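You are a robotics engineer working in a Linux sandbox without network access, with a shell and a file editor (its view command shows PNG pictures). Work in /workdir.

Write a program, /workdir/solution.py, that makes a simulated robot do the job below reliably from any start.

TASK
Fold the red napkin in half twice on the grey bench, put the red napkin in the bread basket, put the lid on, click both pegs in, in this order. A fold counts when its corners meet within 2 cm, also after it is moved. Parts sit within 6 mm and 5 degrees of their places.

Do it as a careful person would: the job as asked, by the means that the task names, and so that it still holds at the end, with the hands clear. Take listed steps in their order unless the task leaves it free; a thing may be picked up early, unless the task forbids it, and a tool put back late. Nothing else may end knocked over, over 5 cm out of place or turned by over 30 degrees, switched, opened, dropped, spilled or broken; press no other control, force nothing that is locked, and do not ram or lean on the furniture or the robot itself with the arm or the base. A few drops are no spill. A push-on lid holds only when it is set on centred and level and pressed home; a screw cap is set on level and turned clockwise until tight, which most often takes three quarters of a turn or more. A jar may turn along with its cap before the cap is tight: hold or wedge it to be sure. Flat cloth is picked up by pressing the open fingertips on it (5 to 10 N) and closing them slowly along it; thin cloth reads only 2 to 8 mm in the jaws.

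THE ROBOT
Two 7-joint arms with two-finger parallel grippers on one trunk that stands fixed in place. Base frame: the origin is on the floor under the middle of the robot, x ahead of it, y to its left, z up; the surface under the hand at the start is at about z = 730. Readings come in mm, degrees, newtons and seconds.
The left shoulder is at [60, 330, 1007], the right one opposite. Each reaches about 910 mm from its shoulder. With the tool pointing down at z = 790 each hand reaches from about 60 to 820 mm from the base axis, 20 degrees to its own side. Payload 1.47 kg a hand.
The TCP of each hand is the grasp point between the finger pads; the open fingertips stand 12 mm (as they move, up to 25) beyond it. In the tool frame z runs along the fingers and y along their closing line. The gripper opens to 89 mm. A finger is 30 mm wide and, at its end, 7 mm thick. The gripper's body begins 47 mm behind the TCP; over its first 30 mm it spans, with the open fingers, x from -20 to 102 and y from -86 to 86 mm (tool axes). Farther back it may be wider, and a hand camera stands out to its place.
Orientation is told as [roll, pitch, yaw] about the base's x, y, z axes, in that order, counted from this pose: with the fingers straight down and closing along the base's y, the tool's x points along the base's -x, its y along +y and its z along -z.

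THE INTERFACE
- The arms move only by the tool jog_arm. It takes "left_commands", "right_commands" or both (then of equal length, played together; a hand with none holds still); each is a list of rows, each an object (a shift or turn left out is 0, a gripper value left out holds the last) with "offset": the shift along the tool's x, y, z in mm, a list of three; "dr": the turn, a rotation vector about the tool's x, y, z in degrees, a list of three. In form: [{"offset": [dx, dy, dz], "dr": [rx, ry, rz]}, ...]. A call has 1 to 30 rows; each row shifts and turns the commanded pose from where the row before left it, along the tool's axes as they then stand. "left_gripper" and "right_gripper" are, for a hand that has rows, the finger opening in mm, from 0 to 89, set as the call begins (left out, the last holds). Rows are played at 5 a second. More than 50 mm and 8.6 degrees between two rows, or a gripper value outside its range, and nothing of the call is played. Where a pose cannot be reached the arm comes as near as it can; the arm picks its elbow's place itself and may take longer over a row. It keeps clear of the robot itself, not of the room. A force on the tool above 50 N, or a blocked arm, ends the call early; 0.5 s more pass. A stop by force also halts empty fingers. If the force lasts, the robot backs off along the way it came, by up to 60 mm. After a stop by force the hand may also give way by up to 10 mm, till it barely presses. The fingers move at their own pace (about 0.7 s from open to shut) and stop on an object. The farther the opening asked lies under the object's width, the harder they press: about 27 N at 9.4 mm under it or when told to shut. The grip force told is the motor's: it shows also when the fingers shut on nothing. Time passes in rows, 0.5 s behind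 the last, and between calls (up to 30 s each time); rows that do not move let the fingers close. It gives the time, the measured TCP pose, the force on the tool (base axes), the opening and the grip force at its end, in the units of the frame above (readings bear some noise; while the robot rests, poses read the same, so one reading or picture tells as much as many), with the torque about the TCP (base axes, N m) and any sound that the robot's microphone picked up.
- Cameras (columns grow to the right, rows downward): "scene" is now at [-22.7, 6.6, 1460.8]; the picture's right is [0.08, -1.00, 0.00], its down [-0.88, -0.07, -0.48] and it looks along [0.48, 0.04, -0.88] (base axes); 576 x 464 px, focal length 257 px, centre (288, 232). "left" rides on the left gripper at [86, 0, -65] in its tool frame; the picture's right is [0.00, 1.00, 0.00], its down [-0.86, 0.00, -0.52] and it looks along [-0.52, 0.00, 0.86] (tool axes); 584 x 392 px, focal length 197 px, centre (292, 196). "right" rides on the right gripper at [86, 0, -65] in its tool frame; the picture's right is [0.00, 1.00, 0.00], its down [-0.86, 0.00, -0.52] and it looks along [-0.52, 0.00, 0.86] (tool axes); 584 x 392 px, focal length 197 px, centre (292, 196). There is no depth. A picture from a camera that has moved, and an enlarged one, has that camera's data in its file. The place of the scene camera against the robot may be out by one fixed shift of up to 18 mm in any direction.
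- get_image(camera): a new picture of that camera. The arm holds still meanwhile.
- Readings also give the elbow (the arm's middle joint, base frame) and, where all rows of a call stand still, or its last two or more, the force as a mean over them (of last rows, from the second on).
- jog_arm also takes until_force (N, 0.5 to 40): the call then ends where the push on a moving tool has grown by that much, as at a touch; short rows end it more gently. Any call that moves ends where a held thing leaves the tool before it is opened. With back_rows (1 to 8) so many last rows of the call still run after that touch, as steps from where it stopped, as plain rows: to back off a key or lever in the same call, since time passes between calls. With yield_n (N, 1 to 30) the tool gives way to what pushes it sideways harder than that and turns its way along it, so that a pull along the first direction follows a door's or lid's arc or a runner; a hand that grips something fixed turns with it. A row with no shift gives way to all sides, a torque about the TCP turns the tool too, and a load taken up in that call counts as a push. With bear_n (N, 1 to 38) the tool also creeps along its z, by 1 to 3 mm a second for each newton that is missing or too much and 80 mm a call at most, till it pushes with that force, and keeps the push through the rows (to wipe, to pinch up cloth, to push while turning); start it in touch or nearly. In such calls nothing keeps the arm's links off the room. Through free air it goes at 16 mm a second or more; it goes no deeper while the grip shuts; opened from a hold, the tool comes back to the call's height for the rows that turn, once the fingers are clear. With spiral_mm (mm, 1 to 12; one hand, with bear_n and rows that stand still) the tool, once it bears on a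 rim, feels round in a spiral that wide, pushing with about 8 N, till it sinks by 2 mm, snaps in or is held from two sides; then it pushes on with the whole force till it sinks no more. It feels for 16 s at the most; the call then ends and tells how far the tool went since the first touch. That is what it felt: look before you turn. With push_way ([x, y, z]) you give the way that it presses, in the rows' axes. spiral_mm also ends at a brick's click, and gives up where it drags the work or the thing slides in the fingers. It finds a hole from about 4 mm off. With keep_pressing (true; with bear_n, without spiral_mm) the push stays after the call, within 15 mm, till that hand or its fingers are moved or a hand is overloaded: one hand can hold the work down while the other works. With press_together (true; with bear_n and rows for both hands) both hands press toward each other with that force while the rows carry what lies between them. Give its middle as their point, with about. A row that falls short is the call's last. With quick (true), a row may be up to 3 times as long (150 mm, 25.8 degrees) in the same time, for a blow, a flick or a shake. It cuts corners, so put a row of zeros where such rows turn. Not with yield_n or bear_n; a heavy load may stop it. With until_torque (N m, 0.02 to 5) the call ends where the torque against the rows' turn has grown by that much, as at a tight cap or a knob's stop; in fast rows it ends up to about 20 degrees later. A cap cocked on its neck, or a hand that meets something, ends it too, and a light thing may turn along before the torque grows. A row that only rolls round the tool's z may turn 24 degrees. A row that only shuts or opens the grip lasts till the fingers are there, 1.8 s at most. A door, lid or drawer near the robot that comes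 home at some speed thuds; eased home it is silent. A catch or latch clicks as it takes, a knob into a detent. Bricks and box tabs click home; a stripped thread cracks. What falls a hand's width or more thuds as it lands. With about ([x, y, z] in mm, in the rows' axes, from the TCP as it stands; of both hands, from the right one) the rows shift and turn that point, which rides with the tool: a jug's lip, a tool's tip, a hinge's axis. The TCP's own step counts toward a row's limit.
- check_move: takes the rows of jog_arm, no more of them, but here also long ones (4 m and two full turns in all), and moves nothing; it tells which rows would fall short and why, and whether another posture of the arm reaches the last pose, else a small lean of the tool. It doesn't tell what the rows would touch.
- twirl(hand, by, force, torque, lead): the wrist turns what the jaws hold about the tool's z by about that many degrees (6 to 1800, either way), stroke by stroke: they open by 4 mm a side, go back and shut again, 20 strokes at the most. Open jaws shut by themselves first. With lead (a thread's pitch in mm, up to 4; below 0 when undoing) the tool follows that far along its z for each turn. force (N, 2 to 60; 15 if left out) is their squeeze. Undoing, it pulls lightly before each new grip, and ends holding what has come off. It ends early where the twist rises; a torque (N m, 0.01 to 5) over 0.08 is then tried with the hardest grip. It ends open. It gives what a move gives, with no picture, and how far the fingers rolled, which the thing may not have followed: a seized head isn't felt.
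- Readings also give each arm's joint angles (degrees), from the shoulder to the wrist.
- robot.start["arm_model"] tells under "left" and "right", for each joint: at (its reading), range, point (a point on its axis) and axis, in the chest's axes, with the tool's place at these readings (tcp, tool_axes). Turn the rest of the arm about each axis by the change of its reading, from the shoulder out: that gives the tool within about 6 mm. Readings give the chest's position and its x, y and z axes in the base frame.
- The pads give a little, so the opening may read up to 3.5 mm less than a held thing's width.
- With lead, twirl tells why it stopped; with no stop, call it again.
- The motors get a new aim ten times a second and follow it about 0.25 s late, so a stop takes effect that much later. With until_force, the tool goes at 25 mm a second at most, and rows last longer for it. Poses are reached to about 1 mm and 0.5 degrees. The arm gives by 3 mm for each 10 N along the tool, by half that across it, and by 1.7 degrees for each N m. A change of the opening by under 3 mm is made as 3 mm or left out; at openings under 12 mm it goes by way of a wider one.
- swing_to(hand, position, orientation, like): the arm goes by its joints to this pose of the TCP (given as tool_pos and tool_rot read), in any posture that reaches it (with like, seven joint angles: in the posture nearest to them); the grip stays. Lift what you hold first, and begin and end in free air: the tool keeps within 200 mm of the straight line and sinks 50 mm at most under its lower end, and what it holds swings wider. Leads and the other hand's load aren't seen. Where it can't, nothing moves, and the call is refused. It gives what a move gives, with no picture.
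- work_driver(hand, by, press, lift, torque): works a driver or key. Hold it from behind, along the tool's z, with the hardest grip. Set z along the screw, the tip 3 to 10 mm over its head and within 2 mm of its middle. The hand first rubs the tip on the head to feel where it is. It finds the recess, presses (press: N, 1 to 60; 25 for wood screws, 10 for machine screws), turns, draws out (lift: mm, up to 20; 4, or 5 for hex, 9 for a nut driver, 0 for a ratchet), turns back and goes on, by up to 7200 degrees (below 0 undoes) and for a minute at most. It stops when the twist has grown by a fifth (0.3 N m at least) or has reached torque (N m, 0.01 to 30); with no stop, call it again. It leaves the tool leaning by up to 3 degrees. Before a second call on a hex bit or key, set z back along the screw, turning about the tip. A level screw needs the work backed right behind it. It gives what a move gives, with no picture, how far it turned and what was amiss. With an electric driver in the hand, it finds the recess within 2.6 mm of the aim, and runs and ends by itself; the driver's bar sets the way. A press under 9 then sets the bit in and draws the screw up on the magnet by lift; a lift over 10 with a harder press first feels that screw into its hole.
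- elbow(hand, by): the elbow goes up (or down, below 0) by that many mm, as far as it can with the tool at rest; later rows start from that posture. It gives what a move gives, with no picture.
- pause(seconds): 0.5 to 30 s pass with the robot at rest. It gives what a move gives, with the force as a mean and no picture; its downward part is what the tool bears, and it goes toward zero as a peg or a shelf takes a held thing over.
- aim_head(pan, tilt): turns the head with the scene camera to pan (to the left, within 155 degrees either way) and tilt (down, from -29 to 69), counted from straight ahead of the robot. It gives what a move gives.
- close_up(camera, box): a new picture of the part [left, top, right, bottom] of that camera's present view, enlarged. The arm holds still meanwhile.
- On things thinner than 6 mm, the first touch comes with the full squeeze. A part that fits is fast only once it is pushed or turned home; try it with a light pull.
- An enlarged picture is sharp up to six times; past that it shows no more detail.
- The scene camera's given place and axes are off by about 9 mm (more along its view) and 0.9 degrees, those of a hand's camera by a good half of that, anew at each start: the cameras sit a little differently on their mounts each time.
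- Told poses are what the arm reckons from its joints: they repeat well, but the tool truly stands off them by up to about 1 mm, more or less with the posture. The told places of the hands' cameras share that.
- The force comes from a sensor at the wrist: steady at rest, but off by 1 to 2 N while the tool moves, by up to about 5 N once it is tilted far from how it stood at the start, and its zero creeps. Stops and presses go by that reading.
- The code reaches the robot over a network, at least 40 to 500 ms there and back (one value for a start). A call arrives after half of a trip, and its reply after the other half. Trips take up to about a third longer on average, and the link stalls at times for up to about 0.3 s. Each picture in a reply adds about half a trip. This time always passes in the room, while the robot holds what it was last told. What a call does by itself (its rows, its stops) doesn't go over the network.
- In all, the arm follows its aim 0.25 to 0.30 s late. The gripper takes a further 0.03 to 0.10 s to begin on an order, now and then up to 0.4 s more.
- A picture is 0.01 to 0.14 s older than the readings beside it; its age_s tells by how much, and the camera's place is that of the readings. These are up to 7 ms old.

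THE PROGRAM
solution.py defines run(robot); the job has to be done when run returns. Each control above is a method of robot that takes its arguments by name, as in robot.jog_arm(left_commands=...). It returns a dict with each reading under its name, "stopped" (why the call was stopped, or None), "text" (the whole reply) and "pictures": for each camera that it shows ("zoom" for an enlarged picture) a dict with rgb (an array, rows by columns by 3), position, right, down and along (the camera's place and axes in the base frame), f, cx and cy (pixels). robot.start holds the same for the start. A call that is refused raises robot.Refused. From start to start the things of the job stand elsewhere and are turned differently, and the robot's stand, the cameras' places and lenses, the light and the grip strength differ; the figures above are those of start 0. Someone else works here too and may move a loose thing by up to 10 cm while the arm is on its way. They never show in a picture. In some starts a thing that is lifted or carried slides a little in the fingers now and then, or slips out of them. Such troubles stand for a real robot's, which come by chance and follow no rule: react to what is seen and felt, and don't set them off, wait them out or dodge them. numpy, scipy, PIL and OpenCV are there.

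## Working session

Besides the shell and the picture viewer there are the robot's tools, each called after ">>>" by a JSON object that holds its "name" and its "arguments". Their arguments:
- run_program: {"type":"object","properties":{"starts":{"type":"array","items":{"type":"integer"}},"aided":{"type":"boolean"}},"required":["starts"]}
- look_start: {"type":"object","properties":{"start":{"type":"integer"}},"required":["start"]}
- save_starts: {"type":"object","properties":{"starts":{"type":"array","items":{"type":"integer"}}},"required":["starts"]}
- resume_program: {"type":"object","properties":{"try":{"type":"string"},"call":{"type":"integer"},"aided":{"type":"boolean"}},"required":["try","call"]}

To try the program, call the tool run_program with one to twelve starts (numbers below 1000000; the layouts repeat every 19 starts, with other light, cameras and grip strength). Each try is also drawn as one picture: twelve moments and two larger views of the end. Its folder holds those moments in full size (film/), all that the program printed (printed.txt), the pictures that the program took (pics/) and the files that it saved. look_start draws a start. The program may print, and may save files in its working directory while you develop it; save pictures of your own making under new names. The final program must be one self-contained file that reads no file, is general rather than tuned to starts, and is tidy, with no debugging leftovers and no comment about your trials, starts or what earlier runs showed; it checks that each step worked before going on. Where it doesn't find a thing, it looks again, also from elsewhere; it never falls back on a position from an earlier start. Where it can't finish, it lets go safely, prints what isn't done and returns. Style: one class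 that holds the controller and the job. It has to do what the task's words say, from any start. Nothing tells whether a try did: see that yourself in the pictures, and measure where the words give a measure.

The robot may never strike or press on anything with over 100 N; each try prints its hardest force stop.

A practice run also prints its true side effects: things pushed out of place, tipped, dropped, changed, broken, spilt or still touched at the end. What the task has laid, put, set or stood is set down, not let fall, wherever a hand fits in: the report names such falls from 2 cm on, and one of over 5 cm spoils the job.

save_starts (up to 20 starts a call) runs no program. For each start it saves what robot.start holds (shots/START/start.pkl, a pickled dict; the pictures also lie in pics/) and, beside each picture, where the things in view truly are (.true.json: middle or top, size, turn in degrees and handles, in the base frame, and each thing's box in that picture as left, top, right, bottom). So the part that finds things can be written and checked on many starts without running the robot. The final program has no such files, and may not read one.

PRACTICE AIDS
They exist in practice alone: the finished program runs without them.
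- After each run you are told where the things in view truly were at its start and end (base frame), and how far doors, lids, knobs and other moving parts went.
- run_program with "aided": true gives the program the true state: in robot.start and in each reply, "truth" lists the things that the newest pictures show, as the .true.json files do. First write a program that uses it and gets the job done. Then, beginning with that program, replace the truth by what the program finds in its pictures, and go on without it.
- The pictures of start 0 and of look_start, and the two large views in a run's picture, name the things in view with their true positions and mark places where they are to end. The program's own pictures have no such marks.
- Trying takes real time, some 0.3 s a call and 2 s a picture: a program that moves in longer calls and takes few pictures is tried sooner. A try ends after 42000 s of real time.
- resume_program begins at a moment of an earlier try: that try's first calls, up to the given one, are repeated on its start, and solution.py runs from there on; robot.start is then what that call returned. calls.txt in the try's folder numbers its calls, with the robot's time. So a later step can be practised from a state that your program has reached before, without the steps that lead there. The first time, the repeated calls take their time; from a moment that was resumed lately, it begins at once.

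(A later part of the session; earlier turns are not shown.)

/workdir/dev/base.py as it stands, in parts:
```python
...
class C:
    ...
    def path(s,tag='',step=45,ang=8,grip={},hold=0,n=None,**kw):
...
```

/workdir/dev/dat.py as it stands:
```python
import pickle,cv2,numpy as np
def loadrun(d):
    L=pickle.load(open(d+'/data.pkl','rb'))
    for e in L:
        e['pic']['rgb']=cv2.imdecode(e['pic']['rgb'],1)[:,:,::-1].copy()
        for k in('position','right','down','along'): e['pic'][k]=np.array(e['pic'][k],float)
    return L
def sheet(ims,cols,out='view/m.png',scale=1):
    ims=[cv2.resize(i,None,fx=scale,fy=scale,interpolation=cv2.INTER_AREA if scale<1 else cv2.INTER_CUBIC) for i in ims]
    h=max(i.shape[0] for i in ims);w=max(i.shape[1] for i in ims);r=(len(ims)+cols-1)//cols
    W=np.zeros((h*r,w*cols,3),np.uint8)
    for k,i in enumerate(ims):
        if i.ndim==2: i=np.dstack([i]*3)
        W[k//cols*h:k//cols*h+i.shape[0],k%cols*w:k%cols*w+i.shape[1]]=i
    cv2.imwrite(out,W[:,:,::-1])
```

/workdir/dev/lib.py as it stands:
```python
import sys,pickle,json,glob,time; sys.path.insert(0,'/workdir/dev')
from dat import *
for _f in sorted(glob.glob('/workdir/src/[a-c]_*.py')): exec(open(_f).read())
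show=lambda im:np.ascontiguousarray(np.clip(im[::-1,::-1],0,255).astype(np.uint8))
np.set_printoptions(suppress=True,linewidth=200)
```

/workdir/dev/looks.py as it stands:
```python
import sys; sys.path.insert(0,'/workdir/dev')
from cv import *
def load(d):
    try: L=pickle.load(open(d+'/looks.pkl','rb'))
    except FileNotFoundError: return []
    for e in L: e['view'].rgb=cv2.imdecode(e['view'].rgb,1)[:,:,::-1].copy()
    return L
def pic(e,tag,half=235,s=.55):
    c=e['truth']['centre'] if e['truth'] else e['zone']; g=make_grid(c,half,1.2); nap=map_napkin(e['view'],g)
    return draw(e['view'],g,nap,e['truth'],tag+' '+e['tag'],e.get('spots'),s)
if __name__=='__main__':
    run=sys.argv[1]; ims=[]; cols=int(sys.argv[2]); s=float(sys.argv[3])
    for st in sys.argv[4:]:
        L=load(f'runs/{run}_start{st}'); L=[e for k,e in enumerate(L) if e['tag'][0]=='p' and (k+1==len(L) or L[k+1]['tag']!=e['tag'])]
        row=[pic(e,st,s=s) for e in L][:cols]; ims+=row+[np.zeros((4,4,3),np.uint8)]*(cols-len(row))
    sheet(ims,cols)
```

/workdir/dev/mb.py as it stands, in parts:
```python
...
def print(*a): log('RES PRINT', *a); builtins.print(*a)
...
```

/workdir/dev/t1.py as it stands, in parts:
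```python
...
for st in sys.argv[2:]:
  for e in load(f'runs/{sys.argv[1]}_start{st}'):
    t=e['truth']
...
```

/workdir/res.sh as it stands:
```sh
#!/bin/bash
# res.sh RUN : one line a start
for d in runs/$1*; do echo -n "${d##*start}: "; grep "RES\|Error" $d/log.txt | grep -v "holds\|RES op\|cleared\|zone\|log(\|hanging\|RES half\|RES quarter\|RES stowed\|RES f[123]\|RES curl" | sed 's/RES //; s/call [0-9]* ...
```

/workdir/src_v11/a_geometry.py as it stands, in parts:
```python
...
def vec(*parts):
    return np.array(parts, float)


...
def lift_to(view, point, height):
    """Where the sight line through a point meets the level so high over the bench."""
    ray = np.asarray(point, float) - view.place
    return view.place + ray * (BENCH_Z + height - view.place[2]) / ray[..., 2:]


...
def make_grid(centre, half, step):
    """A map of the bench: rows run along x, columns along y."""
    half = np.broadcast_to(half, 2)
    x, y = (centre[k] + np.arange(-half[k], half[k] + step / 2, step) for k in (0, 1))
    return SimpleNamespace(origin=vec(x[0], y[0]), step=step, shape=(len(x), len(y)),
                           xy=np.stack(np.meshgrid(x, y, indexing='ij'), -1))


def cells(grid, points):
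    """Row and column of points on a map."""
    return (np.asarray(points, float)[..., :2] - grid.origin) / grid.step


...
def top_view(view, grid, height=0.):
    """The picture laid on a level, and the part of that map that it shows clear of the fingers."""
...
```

>>> {"name": "run_program", "arguments": {"starts": [92,93,94,96,97,98,99,100,101,102,103,110], "aided": true}}

```text
start 92: the program ran to its end; ended at 495 s after 248 calls; force stops 0; side effects: none; picture: runs/130_start92/film.png
truly, at the start (base frame, mm): red napkin middle [526.0, -12.0, 750.0], its own corners [[620.0, 35.0, 731.0], [551.0, -68.0, 731.0], [546.0, -139.0, 735.0], [436.0, 107.0, 731.0]], 30% lying open; grey bench top [575.0, -10.0, 730.0], turned -90.0 degrees; bread basket top [500.0, -342.0, 734.0], turned 170.0 degrees; bread basket middle [500.0, -342.0, 757.0], turned 170.0 degrees; woven basket lid middle [471.0, 366.0, 757.0], turned -93.0 degrees; red lid peg middle [775.0, 201.0, 740.0], turned -22.0 degrees; red lid peg middle [703.0, -76.0, 740.0], turned -146.0 degrees
truly, at the end (base frame, mm): red napkin middle [494.0, -357.0, 737.0], its own corners [[426.0, -261.0, 735.0], [431.0, -263.0, 735.0], [425.0, -264.0, 735.0], [430.0, -262.0, 737.0]], 26% lying open; grey bench top [575.0, -10.0, 730.0], turned -90.0 degrees; bread basket middle [500.0, -342.0, 757.0], turned 170.0 degrees; woven basket lid middle [500.0, -342.0, 792.0], turned -10.0 degrees; red lid peg middle [525.0, -200.0, 774.0], turned -18.0 degrees; red lid peg middle [475.0, -485.0, 775.0], turned 124.0 degrees
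truly, parts that move: second right window handle turns from 0 (shut) to 90 (open) degrees: 0 at the start, 0 to 0 on the way, 0 at the end; second left window handle turns from 0 (shut) to 90 (open) degrees: 0 at the start, 0 to 0 on the way, 0 at the end
The job is done.

start 93: the program ran to its end; ended at 514 s after 241 calls; force stops 0; side effects: none; picture: runs/130_start93/film.png
truly, at the start (base frame, mm): red napkin middle [376.0, -6.0, 752.0], its own corners [[478.0, 29.0, 731.0], [400.0, -66.0, 731.0], [357.0, -136.0, 739.0], [320.0, 113.0, 731.0]], 31% lying open; grey bench top [475.0, 40.0, 730.0], turned -90.0 degrees; bread basket top [362.0, -408.0, 734.0], turned -171.0 degrees; bread basket middle [362.0, -408.0, 757.0], turned -171.0 degrees; woven basket lid middle [366.0, 447.0, 757.0], turned 164.0 degrees; red lid peg middle [592.0, 142.0, 740.0], turned 101.0 degrees; red lid peg middle [273.0, 206.0, 740.0], turned 124.0 degrees
truly, at the end (base frame, mm): red napkin middle [362.0, -407.0, 737.0], its own corners [[271.0, -335.0, 735.0], [273.0, -347.0, 745.0], [278.0, -330.0, 737.0], [278.0, -329.0, 735.0]], 27% lying open; grey bench top [475.0, 40.0, 730.0], turned -90.0 degrees; bread basket middle [364.0, -411.0, 757.0], turned -172.0 degrees; woven basket lid middle [364.0, -411.0, 792.0], turned -172.0 degrees; red lid peg middle [343.0, -267.0, 775.0], turned -3.0 degrees; red lid peg middle [384.0, -554.0, 775.0], turned 144.0 degrees
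Trying again: something slipped out of a hand
The job is done.

start 94: the program ran to its end; ended at 965 s after 462 calls; force stops 0; side effects: none; picture: runs/130_start94/film.png
truly, at the start (base frame, mm): red napkin middle [536.0, -35.0, 752.0], its own corners [[640.0, 11.0, 731.0], [572.0, -97.0, 731.0], [568.0, -71.0, 767.0], [435.0, 71.0, 731.0]], 27% lying open; grey bench top [575.0, -10.0, 730.0], turned -90.0 degrees; bread basket top [506.0, -443.0, 734.0], turned -178.0 degrees; bread basket middle [506.0, -443.0, 757.0], turned -178.0 degrees; woven basket lid middle [447.0, 371.0, 757.0], turned -179.0 degrees; red lid peg middle [590.0, 162.0, 740.0], turned 31.0 degrees; red lid peg middle [780.0, 7.0, 740.0], turned -125.0 degrees
truly, at the end (base frame, mm): red napkin middle [667.0, 6.0, 736.0], its own corners [[735.0, 163.0, 735.0], [707.0, 175.0, 731.0], [695.0, -167.0, 731.0], [707.0, -159.0, 731.0]], 39% lying open; grey bench top [575.0, -10.0, 730.0], turned -90.0 degrees; bread basket top [506.0, -443.0, 734.0], turned -178.0 degrees; bread basket middle [506.0, -443.0, 757.0], turned -178.0 degrees; woven basket lid middle [447.0, 371.0, 757.0], turned -179.0 degrees; red lid peg middle [724.0, 226.0, 741.0], turned 89.0 degrees; red lid peg middle [727.0, -275.0, 741.0], turned 90.0 degrees
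Trying again: the ridge in the napkin was missed
Trying again: the napkin was not caught
Trying again: the napkin's middle is not where it was seen
Trying again: the napkin's middle is not where it was seen
Trying again: the napkin's middle is not where it was seen
Trying again: the ridge in the napkin was missed
Trying again: the napkin's middle is not where it was seen
Trying again: the ridge in the napkin was missed
ERR

start 96: the program ran to its end; ended at 680 s after 304 calls; force stops 0; side effects: none; picture: runs/130_start96/film.png
truly, at the start (base frame, mm): red napkin middle [487.0, -15.0, 752.0], its own corners [[581.0, 15.0, 745.0], [512.0, -66.0, 731.0], [494.0, -62.0, 778.0], [433.0, 114.0, 731.0]], 26% lying open; grey bench top [525.0, 40.0, 730.0], turned -90.0 degrees; bread basket top [464.0, -425.0, 734.0], turned -170.0 degrees; bread basket middle [464.0, -425.0, 757.0], turned -170.0 degrees; woven basket lid middle [439.0, 481.0, 757.0], turned -178.0 degrees; red lid peg middle [617.0, 142.0, 740.0], turned 132.0 degrees; red lid peg middle [373.0, 201.0, 740.0], turned 159.0 degrees
truly, at the end (base frame, mm): red napkin middle [473.0, -442.0, 737.0], its own corners [[389.0, -366.0, 743.0], [389.0, -363.0, 737.0], [387.0, -368.0, 735.0], [397.0, -368.0, 748.0]], 25% lying open; grey bench top [525.0, 40.0, 730.0], turned -90.0 degrees; bread basket middle [464.0, -425.0, 757.0], turned -170.0 degrees; woven basket lid middle [464.0, -425.0, 792.0], turned -170.0 degrees; red lid peg middle [440.0, -282.0, 774.0], turned -2.0 degrees; red lid peg middle [489.0, -568.0, 775.0], turned -160.0 degrees
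Trying again: the peg was missed
Trying again: something slipped out of a hand
The job is done.

start 97: the program ran to its end; ended at 533 s after 262 calls; force stops 0; side effects: none; picture: runs/130_start97/film.png
truly, at the start (base frame, mm): red napkin middle [526.0, -34.0, 748.0], its own corners [[641.0, 12.0, 734.0], [553.0, -87.0, 731.0], [552.0, -162.0, 749.0], [427.0, 89.0, 731.0]], 32% lying open; grey bench top [575.0, -10.0, 730.0], turned -90.0 degrees; bread basket top [602.0, -346.0, 734.0], turned -153.0 degrees; bread basket middle [602.0, -346.0, 757.0], turned -153.0 degrees; woven basket lid middle [458.0, 342.0, 757.0], turned 16.0 degrees; red lid peg middle [607.0, 93.0, 740.0], turned 148.0 degrees; red lid peg middle [692.0, 43.0, 740.0], turned -157.0 degrees
truly, at the end (base frame, mm): red napkin middle [594.0, -340.0, 737.0], its own corners [[485.0, -308.0, 735.0], [486.0, -305.0, 744.0], [484.0, -305.0, 737.0], [487.0, -302.0, 735.0]], 26% lying open; grey bench top [575.0, -10.0, 730.0], turned -90.0 degrees; bread basket middle [602.0, -346.0, 757.0], turned -153.0 degrees; woven basket lid middle [602.0, -347.0, 792.0], turned 26.0 degrees; red lid peg middle [537.0, -217.0, 775.0], turned 27.0 degrees; red lid peg middle [667.0, -476.0, 775.0], turned -142.0 degrees
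truly, parts that move: second right window handle turns from 0 (shut) to 90 (open) degrees: 0 at the start, 0 to 0 on the way, 0 at the end; second left window handle turns from 0 (shut) to 90 (open) degrees: 0 at the start, 0 to 0 on the way, 0 at the end
The job is done.

start 98: the program ran to its end; ended at 772 s after 347 calls; force stops 0; side effects: none; picture: runs/130_start98/film.png
truly, at the start (base frame, mm): red napkin middle [404.0, 1.0, 751.0], its own corners [[472.0, 85.0, 732.0], [430.0, -34.0, 730.0], [445.0, -37.0, 731.0], [356.0, 54.0, 731.0]], 20% lying open; grey bench top [475.0, -10.0, 730.0], turned -90.0 degrees; bread basket top [458.0, -444.0, 734.0], turned 134.0 degrees; bread basket middle [458.0, -444.0, 757.0], turned 134.0 degrees; woven basket lid middle [377.0, 337.0, 757.0], turned -94.0 degrees; red lid peg middle [705.0, 162.0, 740.0], turned 73.0 degrees; red lid peg middle [691.0, 292.0, 740.0], turned 101.0 degrees
truly, at the end (base frame, mm): red napkin middle [444.0, -461.0, 737.0], its own corners [[449.0, -346.0, 738.0], [449.0, -353.0, 739.0], [445.0, -344.0, 735.0], [449.0, -345.0, 735.0]], 26% lying open; grey bench top [475.0, -10.0, 730.0], turned -90.0 degrees; bread basket top [457.0, -448.0, 734.0], turned 133.0 degrees; bread basket middle [457.0, -448.0, 757.0], turned 133.0 degrees; woven basket lid middle [458.0, -448.0, 792.0], turned -47.0 degrees; red lid peg middle [351.0, -547.0, 775.0], turned 146.0 degrees; red lid peg middle [563.0, -349.0, 775.0], turned -38.0 degrees
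Trying again: the napkin was not caught
The job is done.

start 99: the program ran to its end; ended at 885 s after 389 calls; force stops 0; side effects: none; picture: runs/130_start99/film.png
truly, at the start (base frame, mm): red napkin middle [526.0, 38.0, 750.0], its own corners [[620.0, 85.0, 731.0], [551.0, -18.0, 731.0], [546.0, -89.0, 735.0], [436.0, 157.0, 731.0]], 30% lying open; grey bench top [575.0, 40.0, 730.0], turned -90.0 degrees; bread basket top [597.0, -228.0, 734.0], turned -92.0 degrees; bread basket middle [597.0, -228.0, 757.0], turned -92.0 degrees; woven basket lid middle [470.0, 400.0, 757.0], turned -95.0 degrees; red lid peg middle [524.0, 177.0, 740.0], turned -141.0 degrees; red lid peg middle [602.0, 145.0, 740.0], turned 126.0 degrees
truly, at the end (base frame, mm): red napkin middle [599.0, -223.0, 737.0], its own corners [[519.0, -138.0, 742.0], [525.0, -139.0, 741.0], [519.0, -142.0, 736.0], [522.0, -137.0, 743.0]], 25% lying open; grey bench top [575.0, 40.0, 730.0], turned -90.0 degrees; bread basket middle [600.0, -236.0, 757.0], turned -93.0 degrees; woven basket lid middle [600.0, -236.0, 792.0], turned -93.0 degrees; red lid peg middle [455.0, -229.0, 776.0], turned 74.0 degrees; red lid peg middle [744.0, -244.0, 777.0], turned 100.0 degrees
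The job is done.

start 100: the program ran to its end; ended at 483 s after 247 calls; force stops 0; side effects: none; picture: runs/130_start100/film.png
truly, at the start (base frame, mm): red napkin middle [521.0, -2.0, 752.0], its own corners [[640.0, 37.0, 731.0], [553.0, -67.0, 731.0], [514.0, -139.0, 731.0], [433.0, 129.0, 731.0]], 32% lying open; grey bench top [625.0, -10.0, 730.0], turned -90.0 degrees; bread basket top [653.0, -404.0, 734.0], turned -131.0 degrees; bread basket middle [653.0, -404.0, 757.0], turned -131.0 degrees; woven basket lid middle [503.0, 380.0, 757.0], turned -88.0 degrees; red lid peg middle [751.0, 239.0, 740.0], turned -43.0 degrees; red lid peg middle [724.0, 111.0, 740.0], turned -176.0 degrees
truly, at the end (base frame, mm): red napkin middle [665.0, -412.0, 737.0], its own corners [[548.0, -420.0, 735.0], [553.0, -416.0, 735.0], [551.0, -427.0, 735.0], [551.0, -419.0, 736.0]], 27% lying open; grey bench top [625.0, -10.0, 730.0], turned -90.0 degrees; bread basket middle [653.0, -404.0, 757.0], turned -131.0 degrees; woven basket lid middle [653.0, -403.0, 792.0], turned -131.0 degrees; red lid peg middle [762.0, -499.0, 775.0], turned 62.0 degrees; red lid peg middle [543.0, -309.0, 775.0], turned 34.0 degrees
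truly, parts that move: second right window handle turns from 0 (shut) to 90 (open) degrees: 0 at the start, 0 to 0 on the way, 0 at the end; second left window handle turns from 0 (shut) to 90 (open) degrees: 0 at the start, 0 to 0 on the way, 0 at the end
The job is done.

start 101: the program ran to its end; ended at 584 s after 255 calls; force stops 0; side effects: none; picture: runs/130_start101/film.png
truly, at the start (base frame, mm): red napkin middle [458.0, 159.0, 755.0], its own corners [[562.0, 190.0, 732.0], [476.0, 106.0, 730.0], [470.0, 123.0, 753.0], [383.0, 271.0, 731.0]], 27% lying open; grey bench top [475.0, 140.0, 730.0], turned -90.0 degrees; bread basket top [446.0, -278.0, 734.0], turned 143.0 degrees; bread basket middle [446.0, -278.0, 757.0], turned 143.0 degrees; woven basket lid middle [339.0, 449.0, 757.0], turned 6.0 degrees; red lid peg middle [582.0, 475.0, 740.0], turned 138.0 degrees; red lid peg middle [682.0, 176.0, 740.0], turned -163.0 degrees
truly, at the end (base frame, mm): red napkin middle [452.0, -264.0, 737.0], its own corners [[430.0, -152.0, 735.0], [439.0, -157.0, 737.0], [438.0, -150.0, 736.0], [438.0, -150.0, 735.0]], 26% lying open; grey bench top [475.0, 140.0, 730.0], turned -90.0 degrees; bread basket middle [446.0, -277.0, 757.0], turned 142.0 degrees; woven basket lid middle [446.0, -278.0, 792.0], turned -38.0 degrees; red lid peg middle [357.0, -392.0, 775.0], turned 154.0 degrees; red lid peg middle [535.0, -163.0, 774.0], turned -59.0 degrees
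The job is done.

start 102: the program ran to its end; ended at 454 s after 234 calls; force stops 1, the hardest at 50 N; side effects: none; picture: runs/130_start102/film.png
truly, at the start (base frame, mm): red napkin middle [433.0, 115.0, 750.0], its own corners [[538.0, 172.0, 735.0], [468.0, 65.0, 731.0], [461.0, 59.0, 758.0], [303.0, 229.0, 731.0]], 31% lying open; grey bench top [525.0, 140.0, 730.0], turned -90.0 degrees; bread basket top [569.0, -302.0, 734.0], turned -31.0 degrees; bread basket middle [569.0, -302.0, 757.0], turned -31.0 degrees; woven basket lid middle [417.0, 485.0, 757.0], turned 6.0 degrees; red lid peg middle [606.0, 457.0, 740.0], turned 66.0 degrees; red lid peg middle [790.0, 425.0, 740.0], turned -79.0 degrees
truly, at the end (base frame, mm): red napkin middle [590.0, -309.0, 737.0], its own corners [[478.0, -337.0, 735.0], [480.0, -334.0, 742.0], [482.0, -333.0, 739.0], [480.0, -332.0, 735.0]], 26% lying open; grey bench top [525.0, 140.0, 730.0], turned -90.0 degrees; bread basket middle [570.0, -302.0, 757.0], turned -31.0 degrees; woven basket lid middle [571.0, -301.0, 792.0], turned -31.0 degrees; red lid peg middle [646.0, -178.0, 775.0], turned -10.0 degrees; red lid peg middle [495.0, -425.0, 775.0], turned 167.0 degrees
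truly, parts that move: second right window handle turns from 0 (shut) to 90 (open) degrees: 0 at the start, 0 to 0 on the way, 0 at the end
The job is done.

start 103: the program ran to its end; ended at 1246 s after 629 calls; force stops 0; side effects: none; picture: runs/130_start103/film.png
truly, at the start (base frame, mm): red napkin middle [694.0, -37.0, 753.0], its own corners [[778.0, 8.0, 731.0], [728.0, -110.0, 731.0], [712.0, -175.0, 731.0], [622.0, 50.0, 731.0]], 30% lying open; grey bench top [725.0, -60.0, 730.0], turned -90.0 degrees; bread basket top [651.0, -429.0, 734.0], turned -115.0 degrees; bread basket middle [651.0, -429.0, 757.0], turned -115.0 degrees; woven basket lid middle [683.0, 369.0, 757.0], turned 31.0 degrees; red lid peg middle [723.0, 25.0, 740.0], turned -171.0 degrees; red lid peg middle [647.0, 99.0, 740.0], turned 36.0 degrees
truly, at the end (base frame, mm): red napkin middle [643.0, -420.0, 738.0], its own corners [[610.0, -305.0, 737.0], [612.0, -307.0, 736.0], [608.0, -310.0, 735.0], [635.0, -329.0, 743.0]], 26% lying open; grey bench top [725.0, -60.0, 730.0], turned -90.0 degrees; bread basket middle [637.0, -426.0, 757.0], turned -118.0 degrees; woven basket lid middle [637.0, -425.0, 792.0], turned 62.0 degrees; red lid peg middle [826.0, -514.0, 741.0], turned -97.0 degrees; red lid peg middle [509.0, -358.0, 774.0], turned 110.0 degrees
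truly, parts that move: second right window handle turns from 0 (shut) to 90 (open) degrees: 0 at the start, 0 to 0 on the way, 0 at the end; second left window handle turns from 0 (shut) to 90 (open) degrees: 0 at the start, 0 to 0 on the way, 0 at the end
Trying again: something slipped out of a hand
Trying again: the peg was missed
Trying again: the peg does not click in
Trying again: no loose peg is seen
Trying again: no loose peg is seen
Trying again: no loose peg is seen
Trying again: no loose peg is seen
Trying again: no loose peg is seen
Trying again: no loose peg is seen
Trying again: no loose peg is seen
Trying again: no loose peg is seen
Trying again: no loose peg is seen
Trying again: no loose peg is seen
Trying again: no loose peg is seen
Trying again: no loose peg is seen
Trying again: no loose peg is seen
Not done: click the second peg in

start 110: the program ran to its end; ended at 850 s after 343 calls; force stops 2, the hardest at 50 N; side effects: none; picture: runs/130_start110/film.png
truly, at the start (base frame, mm): red napkin middle [594.0, -50.0, 749.0], its own corners [[688.0, 17.0, 731.0], [627.0, -85.0, 731.0], [610.0, -103.0, 753.0], [505.0, 56.0, 731.0]], 29% lying open; grey bench top [575.0, -10.0, 730.0], turned -90.0 degrees; bread basket top [623.0, -369.0, 734.0], turned 26.0 degrees; bread basket middle [623.0, -369.0, 757.0], turned 26.0 degrees; woven basket lid middle [492.0, 342.0, 757.0], turned 106.0 degrees; red lid peg middle [666.0, 81.0, 740.0], turned -154.0 degrees; red lid peg middle [772.0, 119.0, 740.0], turned 12.0 degrees
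truly, at the end (base frame, mm): red napkin middle [633.0, -388.0, 738.0], its own corners [[528.0, -343.0, 736.0], [534.0, -336.0, 735.0], [526.0, -340.0, 735.0], [555.0, -399.0, 756.0]], 26% lying open; grey bench top [575.0, -10.0, 730.0], turned -90.0 degrees; bread basket middle [624.0, -371.0, 757.0], turned 26.0 degrees; woven basket lid middle [624.0, -370.0, 792.0], turned 26.0 degrees; red lid peg middle [687.0, -501.0, 776.0], turned 160.0 degrees; red lid peg middle [561.0, -240.0, 775.0], turned 40.0 degrees
truly, parts that move: second right window handle turns from 0 (shut) to 90 (open) degrees: 0 at the start, 0 to 0 on the way, 0 at the end; second left window handle turns from 0 (shut) to 90 (open) degrees: 0 at the start, 0 to 0 on the way, 0 at the end
The job is done.
```

```bash
cd /workdir; ./res.sh 130; grep -h STAGE runs/130_start{92,93,96,97,98,99,100,101,102,103,110}/log.txt
```

```text
100: p0s 0.32|p1 0.8|p1s 0.86|p2 0.95|p2s 1.0|curl c3 true 1 seen -2|curl c1 true 1 seen 1|half true 7 seen 4|middle 0.52|middle -2.7 true -0.1|drawn T 28 2 B 25 2 u [127, 134, 123, 134]|ridge 2.8 3.2|shut T 33 0 B 30 0 u [131, 134, 127, 134]|quarter true 19 seen 9|scoop 3.2 err 18|moved ready 16|moved in 11|moved far 11|moved down 11|stowed true 11 seen 5|part True min 31|part True min 34|part True min 36|part True min 41|PRINT The job is done.|
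101: p0s 0.27|p1 0.43|p2 0.63|p2s 0.69|p3 0.98|p3s 1.0|curl c1 true 1 seen -3|curl c3 true 1 seen 4|half true 7 seen 7|middle 0.52|middle -0.4 true 2.6|drawn T 31 5 B 26 0 u [130, 130, 127, 129]|ridge 3.3 3.3|shut T 35 3 B 29 0 u [133, 130, 129, 129]|quarter true 10 seen 10|scoop 3.3 err 10|moved ready 10|moved in 10|moved near 9|moved down 9|stowed true 10 seen 9|part True min 40|part True min 43|part True min 46|part True min 50|PRINT The job is done.|
102: p0s 0.31|p1 0.61|p1s 0.73|p2 0.97|curl c1 true 1 seen -1|curl c3 true 4 seen 11|half true 23 seen 9|middle 0.51|middle 0.4 true -1.8|drawn T 28 1 B 39 -4 u [126, 128, 112, 124]|ridge 3.6 3.2|shut T 36 -1 B 45 -6 u [133, 129, 117, 125]|quarter true 21 seen 8|scoop 4.3 err 22|moved ready 12|moved in 8|moved far 7|moved down 7|stowed true 7 seen 3|part True min 29|part True min 32|part True min 36|part True min 40|PRINT The job is done.|
103: p0s 0.3|p1 0.87|p1s 0.88|p2 0.86|p2s 0.62|TOP|p3 0.65|p3s 0.72|p4 0.86|p4s 0.86|p5 0.89|p5s 0.89|p6 0.93|p6s 0.93|curl c3 true 1 seen 18|FLIP|p7 0.98|p7s 0.99|curl c3 true 32 seen 31|FLIP|p8 0.97|p8s 0.98|curl c3 true 11 seen 15|FLIP|p9 0.99|p9s 1.0|curl c3 true 1 seen 1|EAR|p10 0.97|p10s 0.97|curl c1 true 1 seen -2|FLIP|p11 0.99|curl c3 true 6 seen 4|curl c1 true 13 seen 11|half true 16 seen 7|middle 0.52|middle -0.5 true -0.5|drawn T 25 5 B 16 -2 u [124, 115, 122, 125]|ridge 2.8 2.8|shut T 39 6 B 28 0 u [128, 123, 125, 133]|quarter true 15 seen 8|scoop 4.8 err 22|moved ready 27|moved in 41|moved near 40|moved down 40|stowed true 37 seen 19|part True min 67|part True min 69|!something slipped out of a hand|!the peg was missed|part True min 75|!the peg does not click in|!no loose peg is seen|part False min 87|PRINT Not done: click the second peg in|
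110: p0s 0.29|p1 0.61|p1s 0.74|p2 0.97|curl c1 true 3 seen 0|curl c3 true 1 seen 15|FLIP|p3 0.99|curl c1 true 1 seen -2|curl c3 true 23 seen 23|FLIP|p4 0.95|p4s 0.97|curl c1 true 5 seen 2|curl c3 true 19 seen 18|FLIP|p5 0.9|p5s 0.9|p6 0.97|p6s 0.98|curl c3 true 7 seen 2|curl c1 true 1 seen 2|half true 9 seen 15|middle 0.51|middle 3.0 true 0.8|drawn T 26 0 B 21 -3 u [128, 128, 124, 123]|ridge 4.1 3.3|shut T 31 1 B 30 0 u [129, 131, 125, 128]|quarter true 15 seen 16|scoop 4.4 err 15|moved ready 12|moved in 74|moved far 75|moved down 74|stowed true 69 seen 7|part True min 54|part True min 58|part True min 64|part True min 67|PRINT The job is done.|
92: p0s 0.3|p1 0.64|p1s 0.75|p2 0.98|p2s 0.99|curl c3 true 1 seen -4|curl c1 true 1 seen 3|half true 4 seen 4|middle 0.52|middle -1.6 true -2.1|drawn T 28 1 B 28 0 u [126, 133, 125, 132]|ridge 2.7 3.2|shut T 31 0 B 31 -1 u [128, 133, 126, 132]|quarter true 9 seen 11|scoop 3.6 err 10|moved ready 9|moved in 7|moved far 7|moved down 7|stowed true 6 seen 5|part True min 31|part True min 34|part True min 37|part True min 40|PRINT The job is done.|
93: p0s 0.31|!something slipped out of a hand|p0s 0.31|p1 0.73|p1s 0.96|curl c1 true 6 seen 5|curl c3 true 1 seen 2|half true 9 seen 9|middle 0.51|middle 2.0 true 1.8|drawn T 20 2 B 18 -3 u [126, 123, 127, 120]|ridge 3.7 3.2|shut T 38 3 B 32 1 u [132, 132, 130, 129]|quarter true 10 seen 10|scoop 3.2 err 17|moved ready 18|moved in 19|moved near 19|moved down 29|stowed true 20 seen 16|part True min 32|part True min 35|part True min 38|part True min 43|PRINT The job is done.|
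94: p0s 0.27|p1 0.68|p1s 0.9|p2 0.95|p2s 0.99|curl c1 true 2 seen 2|curl c3 true 3 seen 4|half true 4 seen 8|middle 0.52|middle 10.0 true 11.1|drawn T 30 0 B 29 1 u [131, 139, 132, 136]|ridge 4.3 2.6|shut T 35 0 B 33 0 u [133, 138, 134, 136]|!the ridge in the napkin was missed|half true 3 seen 99|TOP|p1 0.42|TOP|p2 0.51|!the napkin was not caught|p3s 0.48|TOP|p4 0.45|p4s 0.38|TOP|p5 0.47|p6 0.92|p6s 1.0|curl c3 true 1 seen 2|curl c1 true 1 seen 2|half true 13 seen 10|!the napkin's middle is not where it was seen|half true 13 seen 10|!the napkin's middle is not where it was seen|half true 13 seen 10|!the napkin's middle is not where it was seen|half true 13 seen 10|middle 0.51|middle 12.9 true 8.3|drawn T 23 -5 B 16 -1 u [130, 133, 133, 127]|ridge 4.0 2.6|shut T 40 -1 B 31 2 u [133, 142, 136, 137]|!the ridge in the napkin was missed|half true 15 seen 99|TOP|p1 0.88|p1s 0.97|curl c3 true 1 seen -6|curl c1 true 1 seen 8|half true 14 seen 12|!the napkin's middle is not where it was seen|half true 14 seen 13|middle 0.51|middle 10.6 true 6.8|drawn T 23 -1 B 14 -7 u [135, 132, 135, 124]|ridge 3.6 2.0|shut T 33 -1 B 16 -6 u [139, 135, 135, 127]|!the ridge in the napkin was missed|half true 16 seen 99|TOP|
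96: p0s 0.26|!the peg was missed|p0s 0.26|p1 0.62|p1s 0.73|p2 0.86|p2s 0.89|p3 0.98|curl c3 true 6 seen 5|curl c1 true 9 seen 8|half true 10 seen 6|middle 0.51|middle -1.3 true -3.9|drawn T 23 0 B 16 -3 u [122, 119, 123, 117]|ridge 3.3 3.7|shut T 35 1 B 27 0 u [126, 127, 125, 125]|quarter true 37 seen 8|scoop 3.3 err 36|moved ready 37|moved in 17|moved far 16|moved down 16|stowed true 16 seen 4|part True min 42|!something slipped out of a hand|part True min 46|part True min 49|part True min 52|PRINT The job is done.|
97: p0s 0.32|p1 0.61|p1s 0.78|p2 0.98|p2s 0.98|curl c1 true 7 seen 7|curl c3 true 1 seen 3|half true 18 seen 7|middle 0.51|middle 0.8 true 0.1|drawn T 25 0 B 20 0 u [129, 130, 126, 131]|ridge 4.0 3.2|shut T 35 1 B 28 1 u [131, 133, 128, 135]|quarter true 11 seen 8|scoop 3.2 err 10|moved ready 10|moved in 9|moved near 9|moved down 9|stowed true 9 seen 5|part True min 34|part True min 37|part True min 40|part True min 43|PRINT The job is done.|
98: p0s 0.2|p1 0.44|p2 0.66|p2s 0.71|!the napkin was not caught|p3s 0.66|TOP|p4 0.63|p4s 0.72|p5 0.97|p5s 0.99|curl c1 true 11 seen 9|FLIP|p6 0.9|p6s 0.9|p7 0.98|p7s 0.99|curl c3 true 1 seen 3|EAR|p8 0.98|curl c1 true 1 seen 4|curl c3 true 1 seen 0|half true 7 seen 8|middle 0.51|middle -1.4 true -0.3|drawn T 30 1 B 26 -2 u [126, 123, 126, 122]|ridge 2.9 4.0|shut T 34 2 B 29 0 u [127, 126, 126, 126]|quarter true 8 seen 8|scoop 3.6 err 10|moved ready 10|moved in 10|moved far 11|moved down 11|stowed true 10 seen 6|part True min 54|part True min 58|part True min 64|part True min 66|PRINT The job is done.|
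99: p0s 0.3|p1 0.29|TOP|p2 0.57|p3 0.46|TOP|p4 0.57|p5 0.88|p5s 0.93|curl c1 true 24 seen 25|FLIP|p6 0.91|p6s 0.9|p7 0.97|p7s 0.98|curl c1 true 7 seen 10|FLIP|p8 0.97|p8s 1.0|curl c1 true 18 seen 14|FLIP|p9 0.97|curl c1 true 1 seen 18|FLIP|p10 0.98|p10s 0.99|curl c3 true 1 seen 2|curl c1 true 18 seen 15|half true 7 seen 8|middle 0.52|middle -4.0 true -2.0|drawn T 21 2 B 10 0 u [118, 126, 116, 124]|ridge 2.7 3.4|shut T 37 1 B 25 1 u [127, 132, 123, 131]|quarter true 10 seen 9|scoop 3.0 err 10|moved ready 10|moved in 8|moved near 8|moved down 9|stowed true 8 seen 6|part True min 68|part True min 70|part True min 74|part True min 78|PRINT The job is done.|
STAGE ready u [-358.0, -352.0, -349.0, -356.0] v [-70.0, -63.0, -69.0, -70.0] z [1.0, 1.0, 1.0, 1.0]
STAGE in u [-104.0, -103.0, -101.0, -106.0] v [-87.0, -81.0, -87.0, -82.0] z [5.0, 5.0, 5.0, 6.0]
STAGE far u [-70.0, -68.0, -66.0, -71.0] v [-86.0, -80.0, -86.0, -81.0] z [5.0, 5.0, 5.0, 6.0]
STAGE down u [-66.0, -65.0, -62.0, -68.0] v [-86.0, -81.0, -86.0, -81.0] z [5.0, 5.0, 5.0, 6.0]
STAGE ready u [-352.0, -342.0, -356.0, -356.0] v [-37.0, -37.0, -28.0, -28.0] z [1.0, 9.0, 3.0, 1.0]
STAGE in u [-99.0, -87.0, -104.0, -104.0] v [-82.0, -79.0, -75.0, -75.0] z [5.0, 15.0, 7.0, 5.0]
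STAGE near u [-91.0, -78.0, -95.0, -95.0] v [-81.0, -79.0, -74.0, -74.0] z [5.0, 15.0, 7.0, 5.0]
STAGE down u [-88.0, -65.0, -92.0, -93.0] v [-82.0, -79.0, -74.0, -75.0] z [5.0, 15.0, 7.0, 5.0]
STAGE ready u [-361.0, -362.0, -328.0, -352.0] v [-34.0, -33.0, -45.0, -32.0] z [3.0, 1.0, 9.0, 12.0]
STAGE in u [-110.0, -113.0, -108.0, -102.0] v [-59.0, -59.0, -61.0, -51.0] z [14.0, 7.0, 5.0, 18.0]
STAGE far u [-71.0, -74.0, -69.0, -64.0] v [-63.0, -62.0, -64.0, -55.0] z [14.0, 7.0, 5.0, 18.0]
STAGE down u [-71.0, -74.0, -69.0, -68.0] v [-63.0, -62.0, -64.0, -54.0] z [11.0, 7.0, 5.0, 18.0]
STAGE ready u [-350.0, -356.0, -360.0, -357.0] v [-22.0, -22.0, -21.0, -16.0] z [1.0, 9.0, 2.0, 1.0]
STAGE in u [-100.0, -102.0, -103.0, -104.0] v [-86.0, -83.0, -85.0, -80.0] z [5.0, 14.0, 6.0, 5.0]
STAGE near u [-91.0, -93.0, -94.0, -95.0] v [-86.0, -83.0, -85.0, -80.0] z [5.0, 14.0, 6.0, 5.0]
STAGE down u [-85.0, -87.0, -89.0, -89.0] v [-88.0, -84.0, -87.0, -82.0] z [5.0, 14.0, 6.0, 5.0]
STAGE ready u [-287.0, -282.0, -279.0, -287.0] v [-131.0, -124.0, -132.0, -133.0] z [2.0, 4.0, 1.0, 1.0]
STAGE in u [-101.0, -94.0, -100.0, -101.0] v [-82.0, -79.0, -86.0, -83.0] z [9.0, 10.0, 5.0, 5.0]
STAGE far u [-63.0, -56.0, -63.0, -64.0] v [-84.0, -80.0, -88.0, -86.0] z [9.0, 10.0, 5.0, 5.0]
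STAGE down u [-62.0, -55.0, -61.0, -62.0] v [-83.0, -79.0, -88.0, -85.0] z [9.0, 10.0, 5.0, 5.0]
STAGE ready u [-357.0, -354.0, -349.0, -352.0] v [-54.0, -48.0, -54.0, -58.0] z [7.0, 6.0, 1.0, 6.0]
STAGE in u [-102.0, -102.0, -99.0, -103.0] v [-88.0, -82.0, -87.0, -84.0] z [12.0, 11.0, 6.0, 13.0]
STAGE near u [-94.0, -94.0, -91.0, -95.0] v [-86.0, -80.0, -85.0, -83.0] z [12.0, 11.0, 6.0, 12.0]
STAGE down u [-93.0, -93.0, -89.0, -94.0] v [-85.0, -79.0, -84.0, -82.0] z [12.0, 11.0, 6.0, 13.0]
STAGE ready u [-362.0, -356.0, -352.0, -360.0] v [6.0, 13.0, -3.0, 3.0] z [1.0, 1.0, 2.0, 1.0]
STAGE in u [-108.0, -107.0, -102.0, -108.0] v [-80.0, -74.0, -84.0, -77.0] z [5.0, 5.0, 5.0, 6.0]
STAGE far u [-72.0, -70.0, -65.0, -71.0] v [-79.0, -72.0, -82.0, -76.0] z [5.0, 5.0, 5.0, 6.0]
STAGE down u [-67.0, -66.0, -60.0, -66.0] v [-80.0, -74.0, -83.0, -77.0] z [5.0, 5.0, 5.0, 6.0]
STAGE ready u [-297.0, -301.0, -308.0, -306.0] v [-130.0, -125.0, -129.0, -128.0] z [1.0, 3.0, 1.0, 1.0]
STAGE in u [-97.0, -99.0, -103.0, -103.0] v [-94.0, -83.0, -89.0, -89.0] z [5.0, 7.0, 6.0, 5.0]
STAGE near u [-93.0, -93.0, -98.0, -98.0] v [-91.0, -82.0, -87.0, -87.0] z [5.0, 7.0, 6.0, 5.0]
STAGE down u [-88.0, -89.0, -95.0, -95.0] v [-91.0, -81.0, -85.0, -85.0] z [5.0, 7.0, 6.0, 5.0]
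STAGE ready u [-349.0, -352.0, -352.0, -355.0] v [-7.0, -5.0, -0.0, 3.0] z [1.0, 6.0, 5.0, 1.0]
STAGE in u [-96.0, -97.0, -95.0, -97.0] v [-83.0, -78.0, -77.0, -78.0] z [5.0, 11.0, 9.0, 5.0]
STAGE far u [-58.0, -60.0, -57.0, -59.0] v [-81.0, -76.0, -75.0, -76.0] z [5.0, 11.0, 9.0, 5.0]
STAGE down u [-58.0, -60.0, -57.0, -59.0] v [-81.0, -76.0, -75.0, -76.0] z [5.0, 11.0, 9.0, 5.0]
STAGE ready u [-312.0, -312.0, -301.0, -298.0] v [-122.0, -118.0, -119.0, -99.0] z [2.0, 2.0, 1.0, 10.0]
STAGE in u [-107.0, -106.0, -102.0, -95.0] v [-84.0, -81.0, -84.0, -46.0] z [6.0, 6.0, 5.0, 14.0]
STAGE near u [-100.0, -99.0, -94.0, -87.0] v [-84.0, -81.0, -83.0, -46.0] z [6.0, 6.0, 5.0, 14.0]
STAGE down u [-94.0, -93.0, -88.0, -80.0] v [-83.0, -80.0, -83.0, -46.0] z [7.0, 6.0, 5.0, 14.0]
STAGE ready u [-353.0, -355.0, -361.0, -353.0] v [-28.0, -16.0, -25.0, -28.0] z [1.0, 1.0, 1.0, 4.0]
STAGE in u [-103.0, -107.0, -107.0, -36.0] v [-77.0, -69.0, -77.0, -79.0] z [5.0, 5.0, 5.0, 26.0]
STAGE far u [-66.0, -69.0, -70.0, 2.0] v [-76.0, -68.0, -76.0, -79.0] z [5.0, 5.0, 5.0, 26.0]
STAGE down u [-66.0, -68.0, -69.0, 2.0] v [-76.0, -68.0, -76.0, -78.0] z [5.0, 5.0, 5.0, 26.0]
```

```bash
cd /workdir; cat dev/tags.py; cat dev/cv.py | head -50
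```

```text
# tags.py RUN COLS SCALE HALF tag,tag starts...
import sys; sys.path.insert(0,'/workdir/dev')
from looks import *
run=sys.argv[1]; cols=int(sys.argv[2]); s=float(sys.argv[3]); half=float(sys.argv[4]); tags=sys.argv[5].split(','); ims=[]
for d in sorted(glob.glob(f'runs/{run}_*')):
    st=d.split('start')[-1]
    if sys.argv[6:] and st not in sys.argv[6:]: continue
    for e in load(d):
        if e['tag'] in tags: ims.append(pic(e,st,half,s))
sheet(ims,cols)
from lib import *
def draw(view,grid,nap,truth=None,tag='',spots=None,s=1):
    im=np.clip(top_view(view,grid,2)[0],0,255).astype(np.uint8); im=cv2.resize(show(im),None,fx=s*grid.step,fy=s*grid.step,interpolation=cv2.INTER_AREA)
    def P(p):
        q=(vec(*grid.shape)-1-cells(grid,p))*s*grid.step; return int(q[1]),int(q[0])
    T=lambda t,p,c:cv2.putText(im,t,p,0,.38,c,1,cv2.LINE_AA)
    if nap is not None:
        for c in find_corners(nap):
            if c.fit<.5: continue
            T(f'{c.fit*100:.0f}',P(c.tip+vec(6,-6,0)),(255,255,0) if c.fit>.72 else (0,0,0))
            if c.fit<.65: continue
            for j in (0,1):
                cv2.line(im,P(c.tip),P(c.tip+25*c.ways[j]),(255,255,255) if c.cream[j] else (0,0,255),1,cv2.LINE_AA)
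                for k in follow_edge(nap,c,j): cv2.circle(im,P(k.point),2,(0,255,0) if k.flat>.65 else (255,255,0) if k.flat>.45 else (0,0,0),-1)
    if truth:
        for k,p in enumerate(truth['own_corners']): q=lift_to(view,p,2); cv2.circle(im,P(q),4,(0,255,255),1); T(str(k),P(q+vec(-14,-4,0)),(0,255,255))
    for p in spots or []: cv2.line(im,P(p.tip+25*heading(p.yaw+90)),P(p.tip-25*heading(p.yaw+90)),(255,0,255),2)
    T(tag+(f" a{nap.area/340**2:.2f}" if nap is not None else ''),(2,11),(255,255,255))
    return im
```

```bash
cd /workdir; python3 dev/tags.py 130 4 1.3 135 half,quarter,stowed 103 110 93 96 ; cat > dev/t45.py <<'EOF'
import sys; sys.path.insert(0,'/workdir/dev')
from looks import *
ims=[]
for st in sys.argv[2:]:
    for e in load(f'runs/{sys.argv[1]}_start{st}'):
        if e['tag'] in ('half','quarter','stowed'):
            c=e['truth']['centre']; g=make_grid(c,(125,125),.7); h=10 if e['tag']=='stowed' else 2
            if e['tag']=='half': g=make_grid(c,(195,195),1.1)
            im=np.clip(top_view(e['view'],g,h)[0],0,255).astype(np.uint8); im=np.ascontiguousarray(show(im))
            for k,p in enumerate(e['truth']['own_corners']):
                q=vec(*g.shape)-1-cells(g,lift_to(e['view'],p,h)); cv2.circle(im,(int(q[1]),int(q[0])),3,(0,255,255),1); cv2.putText(im,str(k),(int(q[1])+4,int(q[0])-4),0,.4,(0,255,255),1)
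            cv2.putText(im,st+' '+e['tag'],(2,12),0,.45,(255,255,255),1); ims.append(cv2.resize(im,(358,358)))
sheet(ims,3 if len(ims)%3==0 else 4)
EOF
python3 dev/t45.py 130 103 110 93 96
```

```text
(no output)
```

View /workdir/view/m.png

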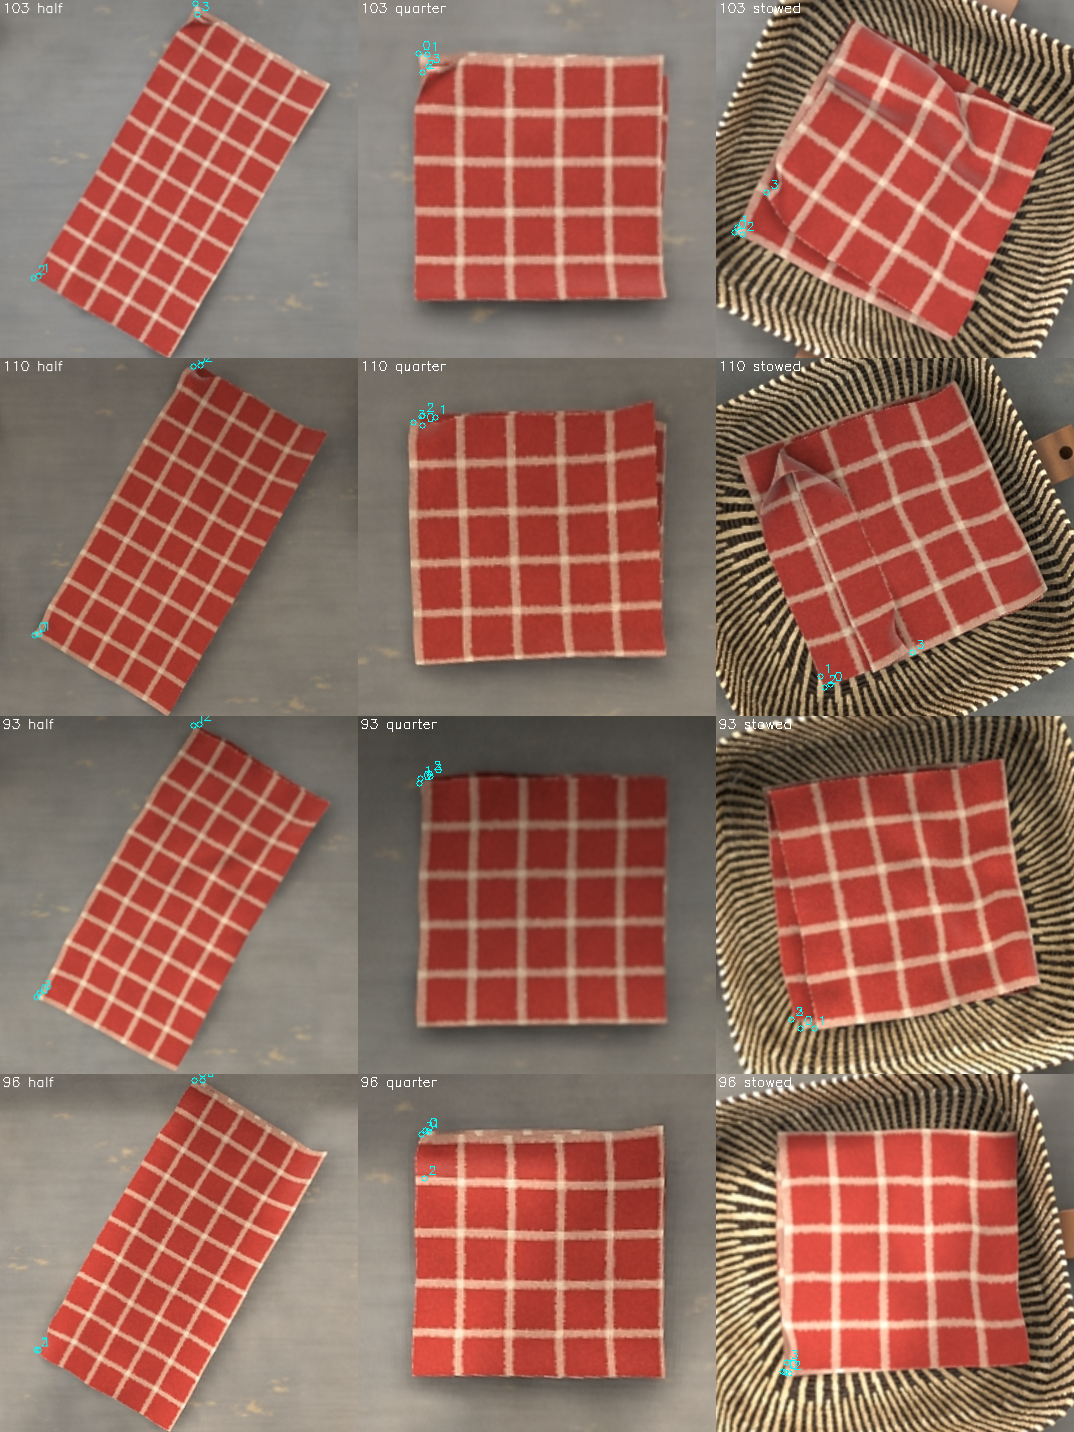

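```bash
cd /workdir; cat dev/lib.py; cat > dev/t46.py <<'EOF'
import sys; sys.path.insert(0,'/workdir/dev')
from looks import *
D=[]
for d in sorted(glob.glob('runs/1[0-9][0-9]_*')):
    try: L=load(d)
    except Exception as ex: continue
    for e in L:
        if e['tag'] in ('stowed','quarter','half') and e['truth']:
            e['name']=d[5:].replace('start',''); v=e['view']; 
            D.append(e)
print({t:sum(e['tag']==t for e in D) for t in ('stowed','quarter','half')})
for e in D: e['view'].rgb=cv2.imencode('.png',e['view'].rgb[:,:,::-1])[1]
pickle.dump(D,open('dev/folded.pkl','wb'))
print([(e['name'],'way' in e) for e in D if e['tag']=='stowed'])
EOF
python3 dev/t46.py
```

```text
import sys,pickle,json,glob,time; sys.path.insert(0,'/workdir/dev')
from dat import *
for _f in sorted(glob.glob('/workdir/src/[a-c]_*.py')): exec(open(_f).read())
show=lambda im:np.ascontiguousarray(np.clip(im[::-1,::-1],0,255).astype(np.uint8))
np.set_printoptions(suppress=True,linewidth=200)
{'stowed': 32, 'quarter': 79, 'half': 90}
[('104_19', True), ('112_44', True), ('112_45', True), ('112_49', True), ('112_50', True), ('112_51', True), ('116_54', True), ('116_55', True), ('116_60', True), ('116_63', True), ('117_43', True), ('117_48', True), ('118_69', True), ('118_75', True), ('118_78', True), ('129_81', True), ('129_83', True), ('129_85', True), ('129_86', True), ('129_89', True), ('129_90', True), ('130_100', True), ('130_101', True), ('130_102', True), ('130_103', True), ('130_110', True), ('130_92', True), ('130_93', True), ('130_96', True), ('130_97', True), ('130_98', True), ('130_99', True)]
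```

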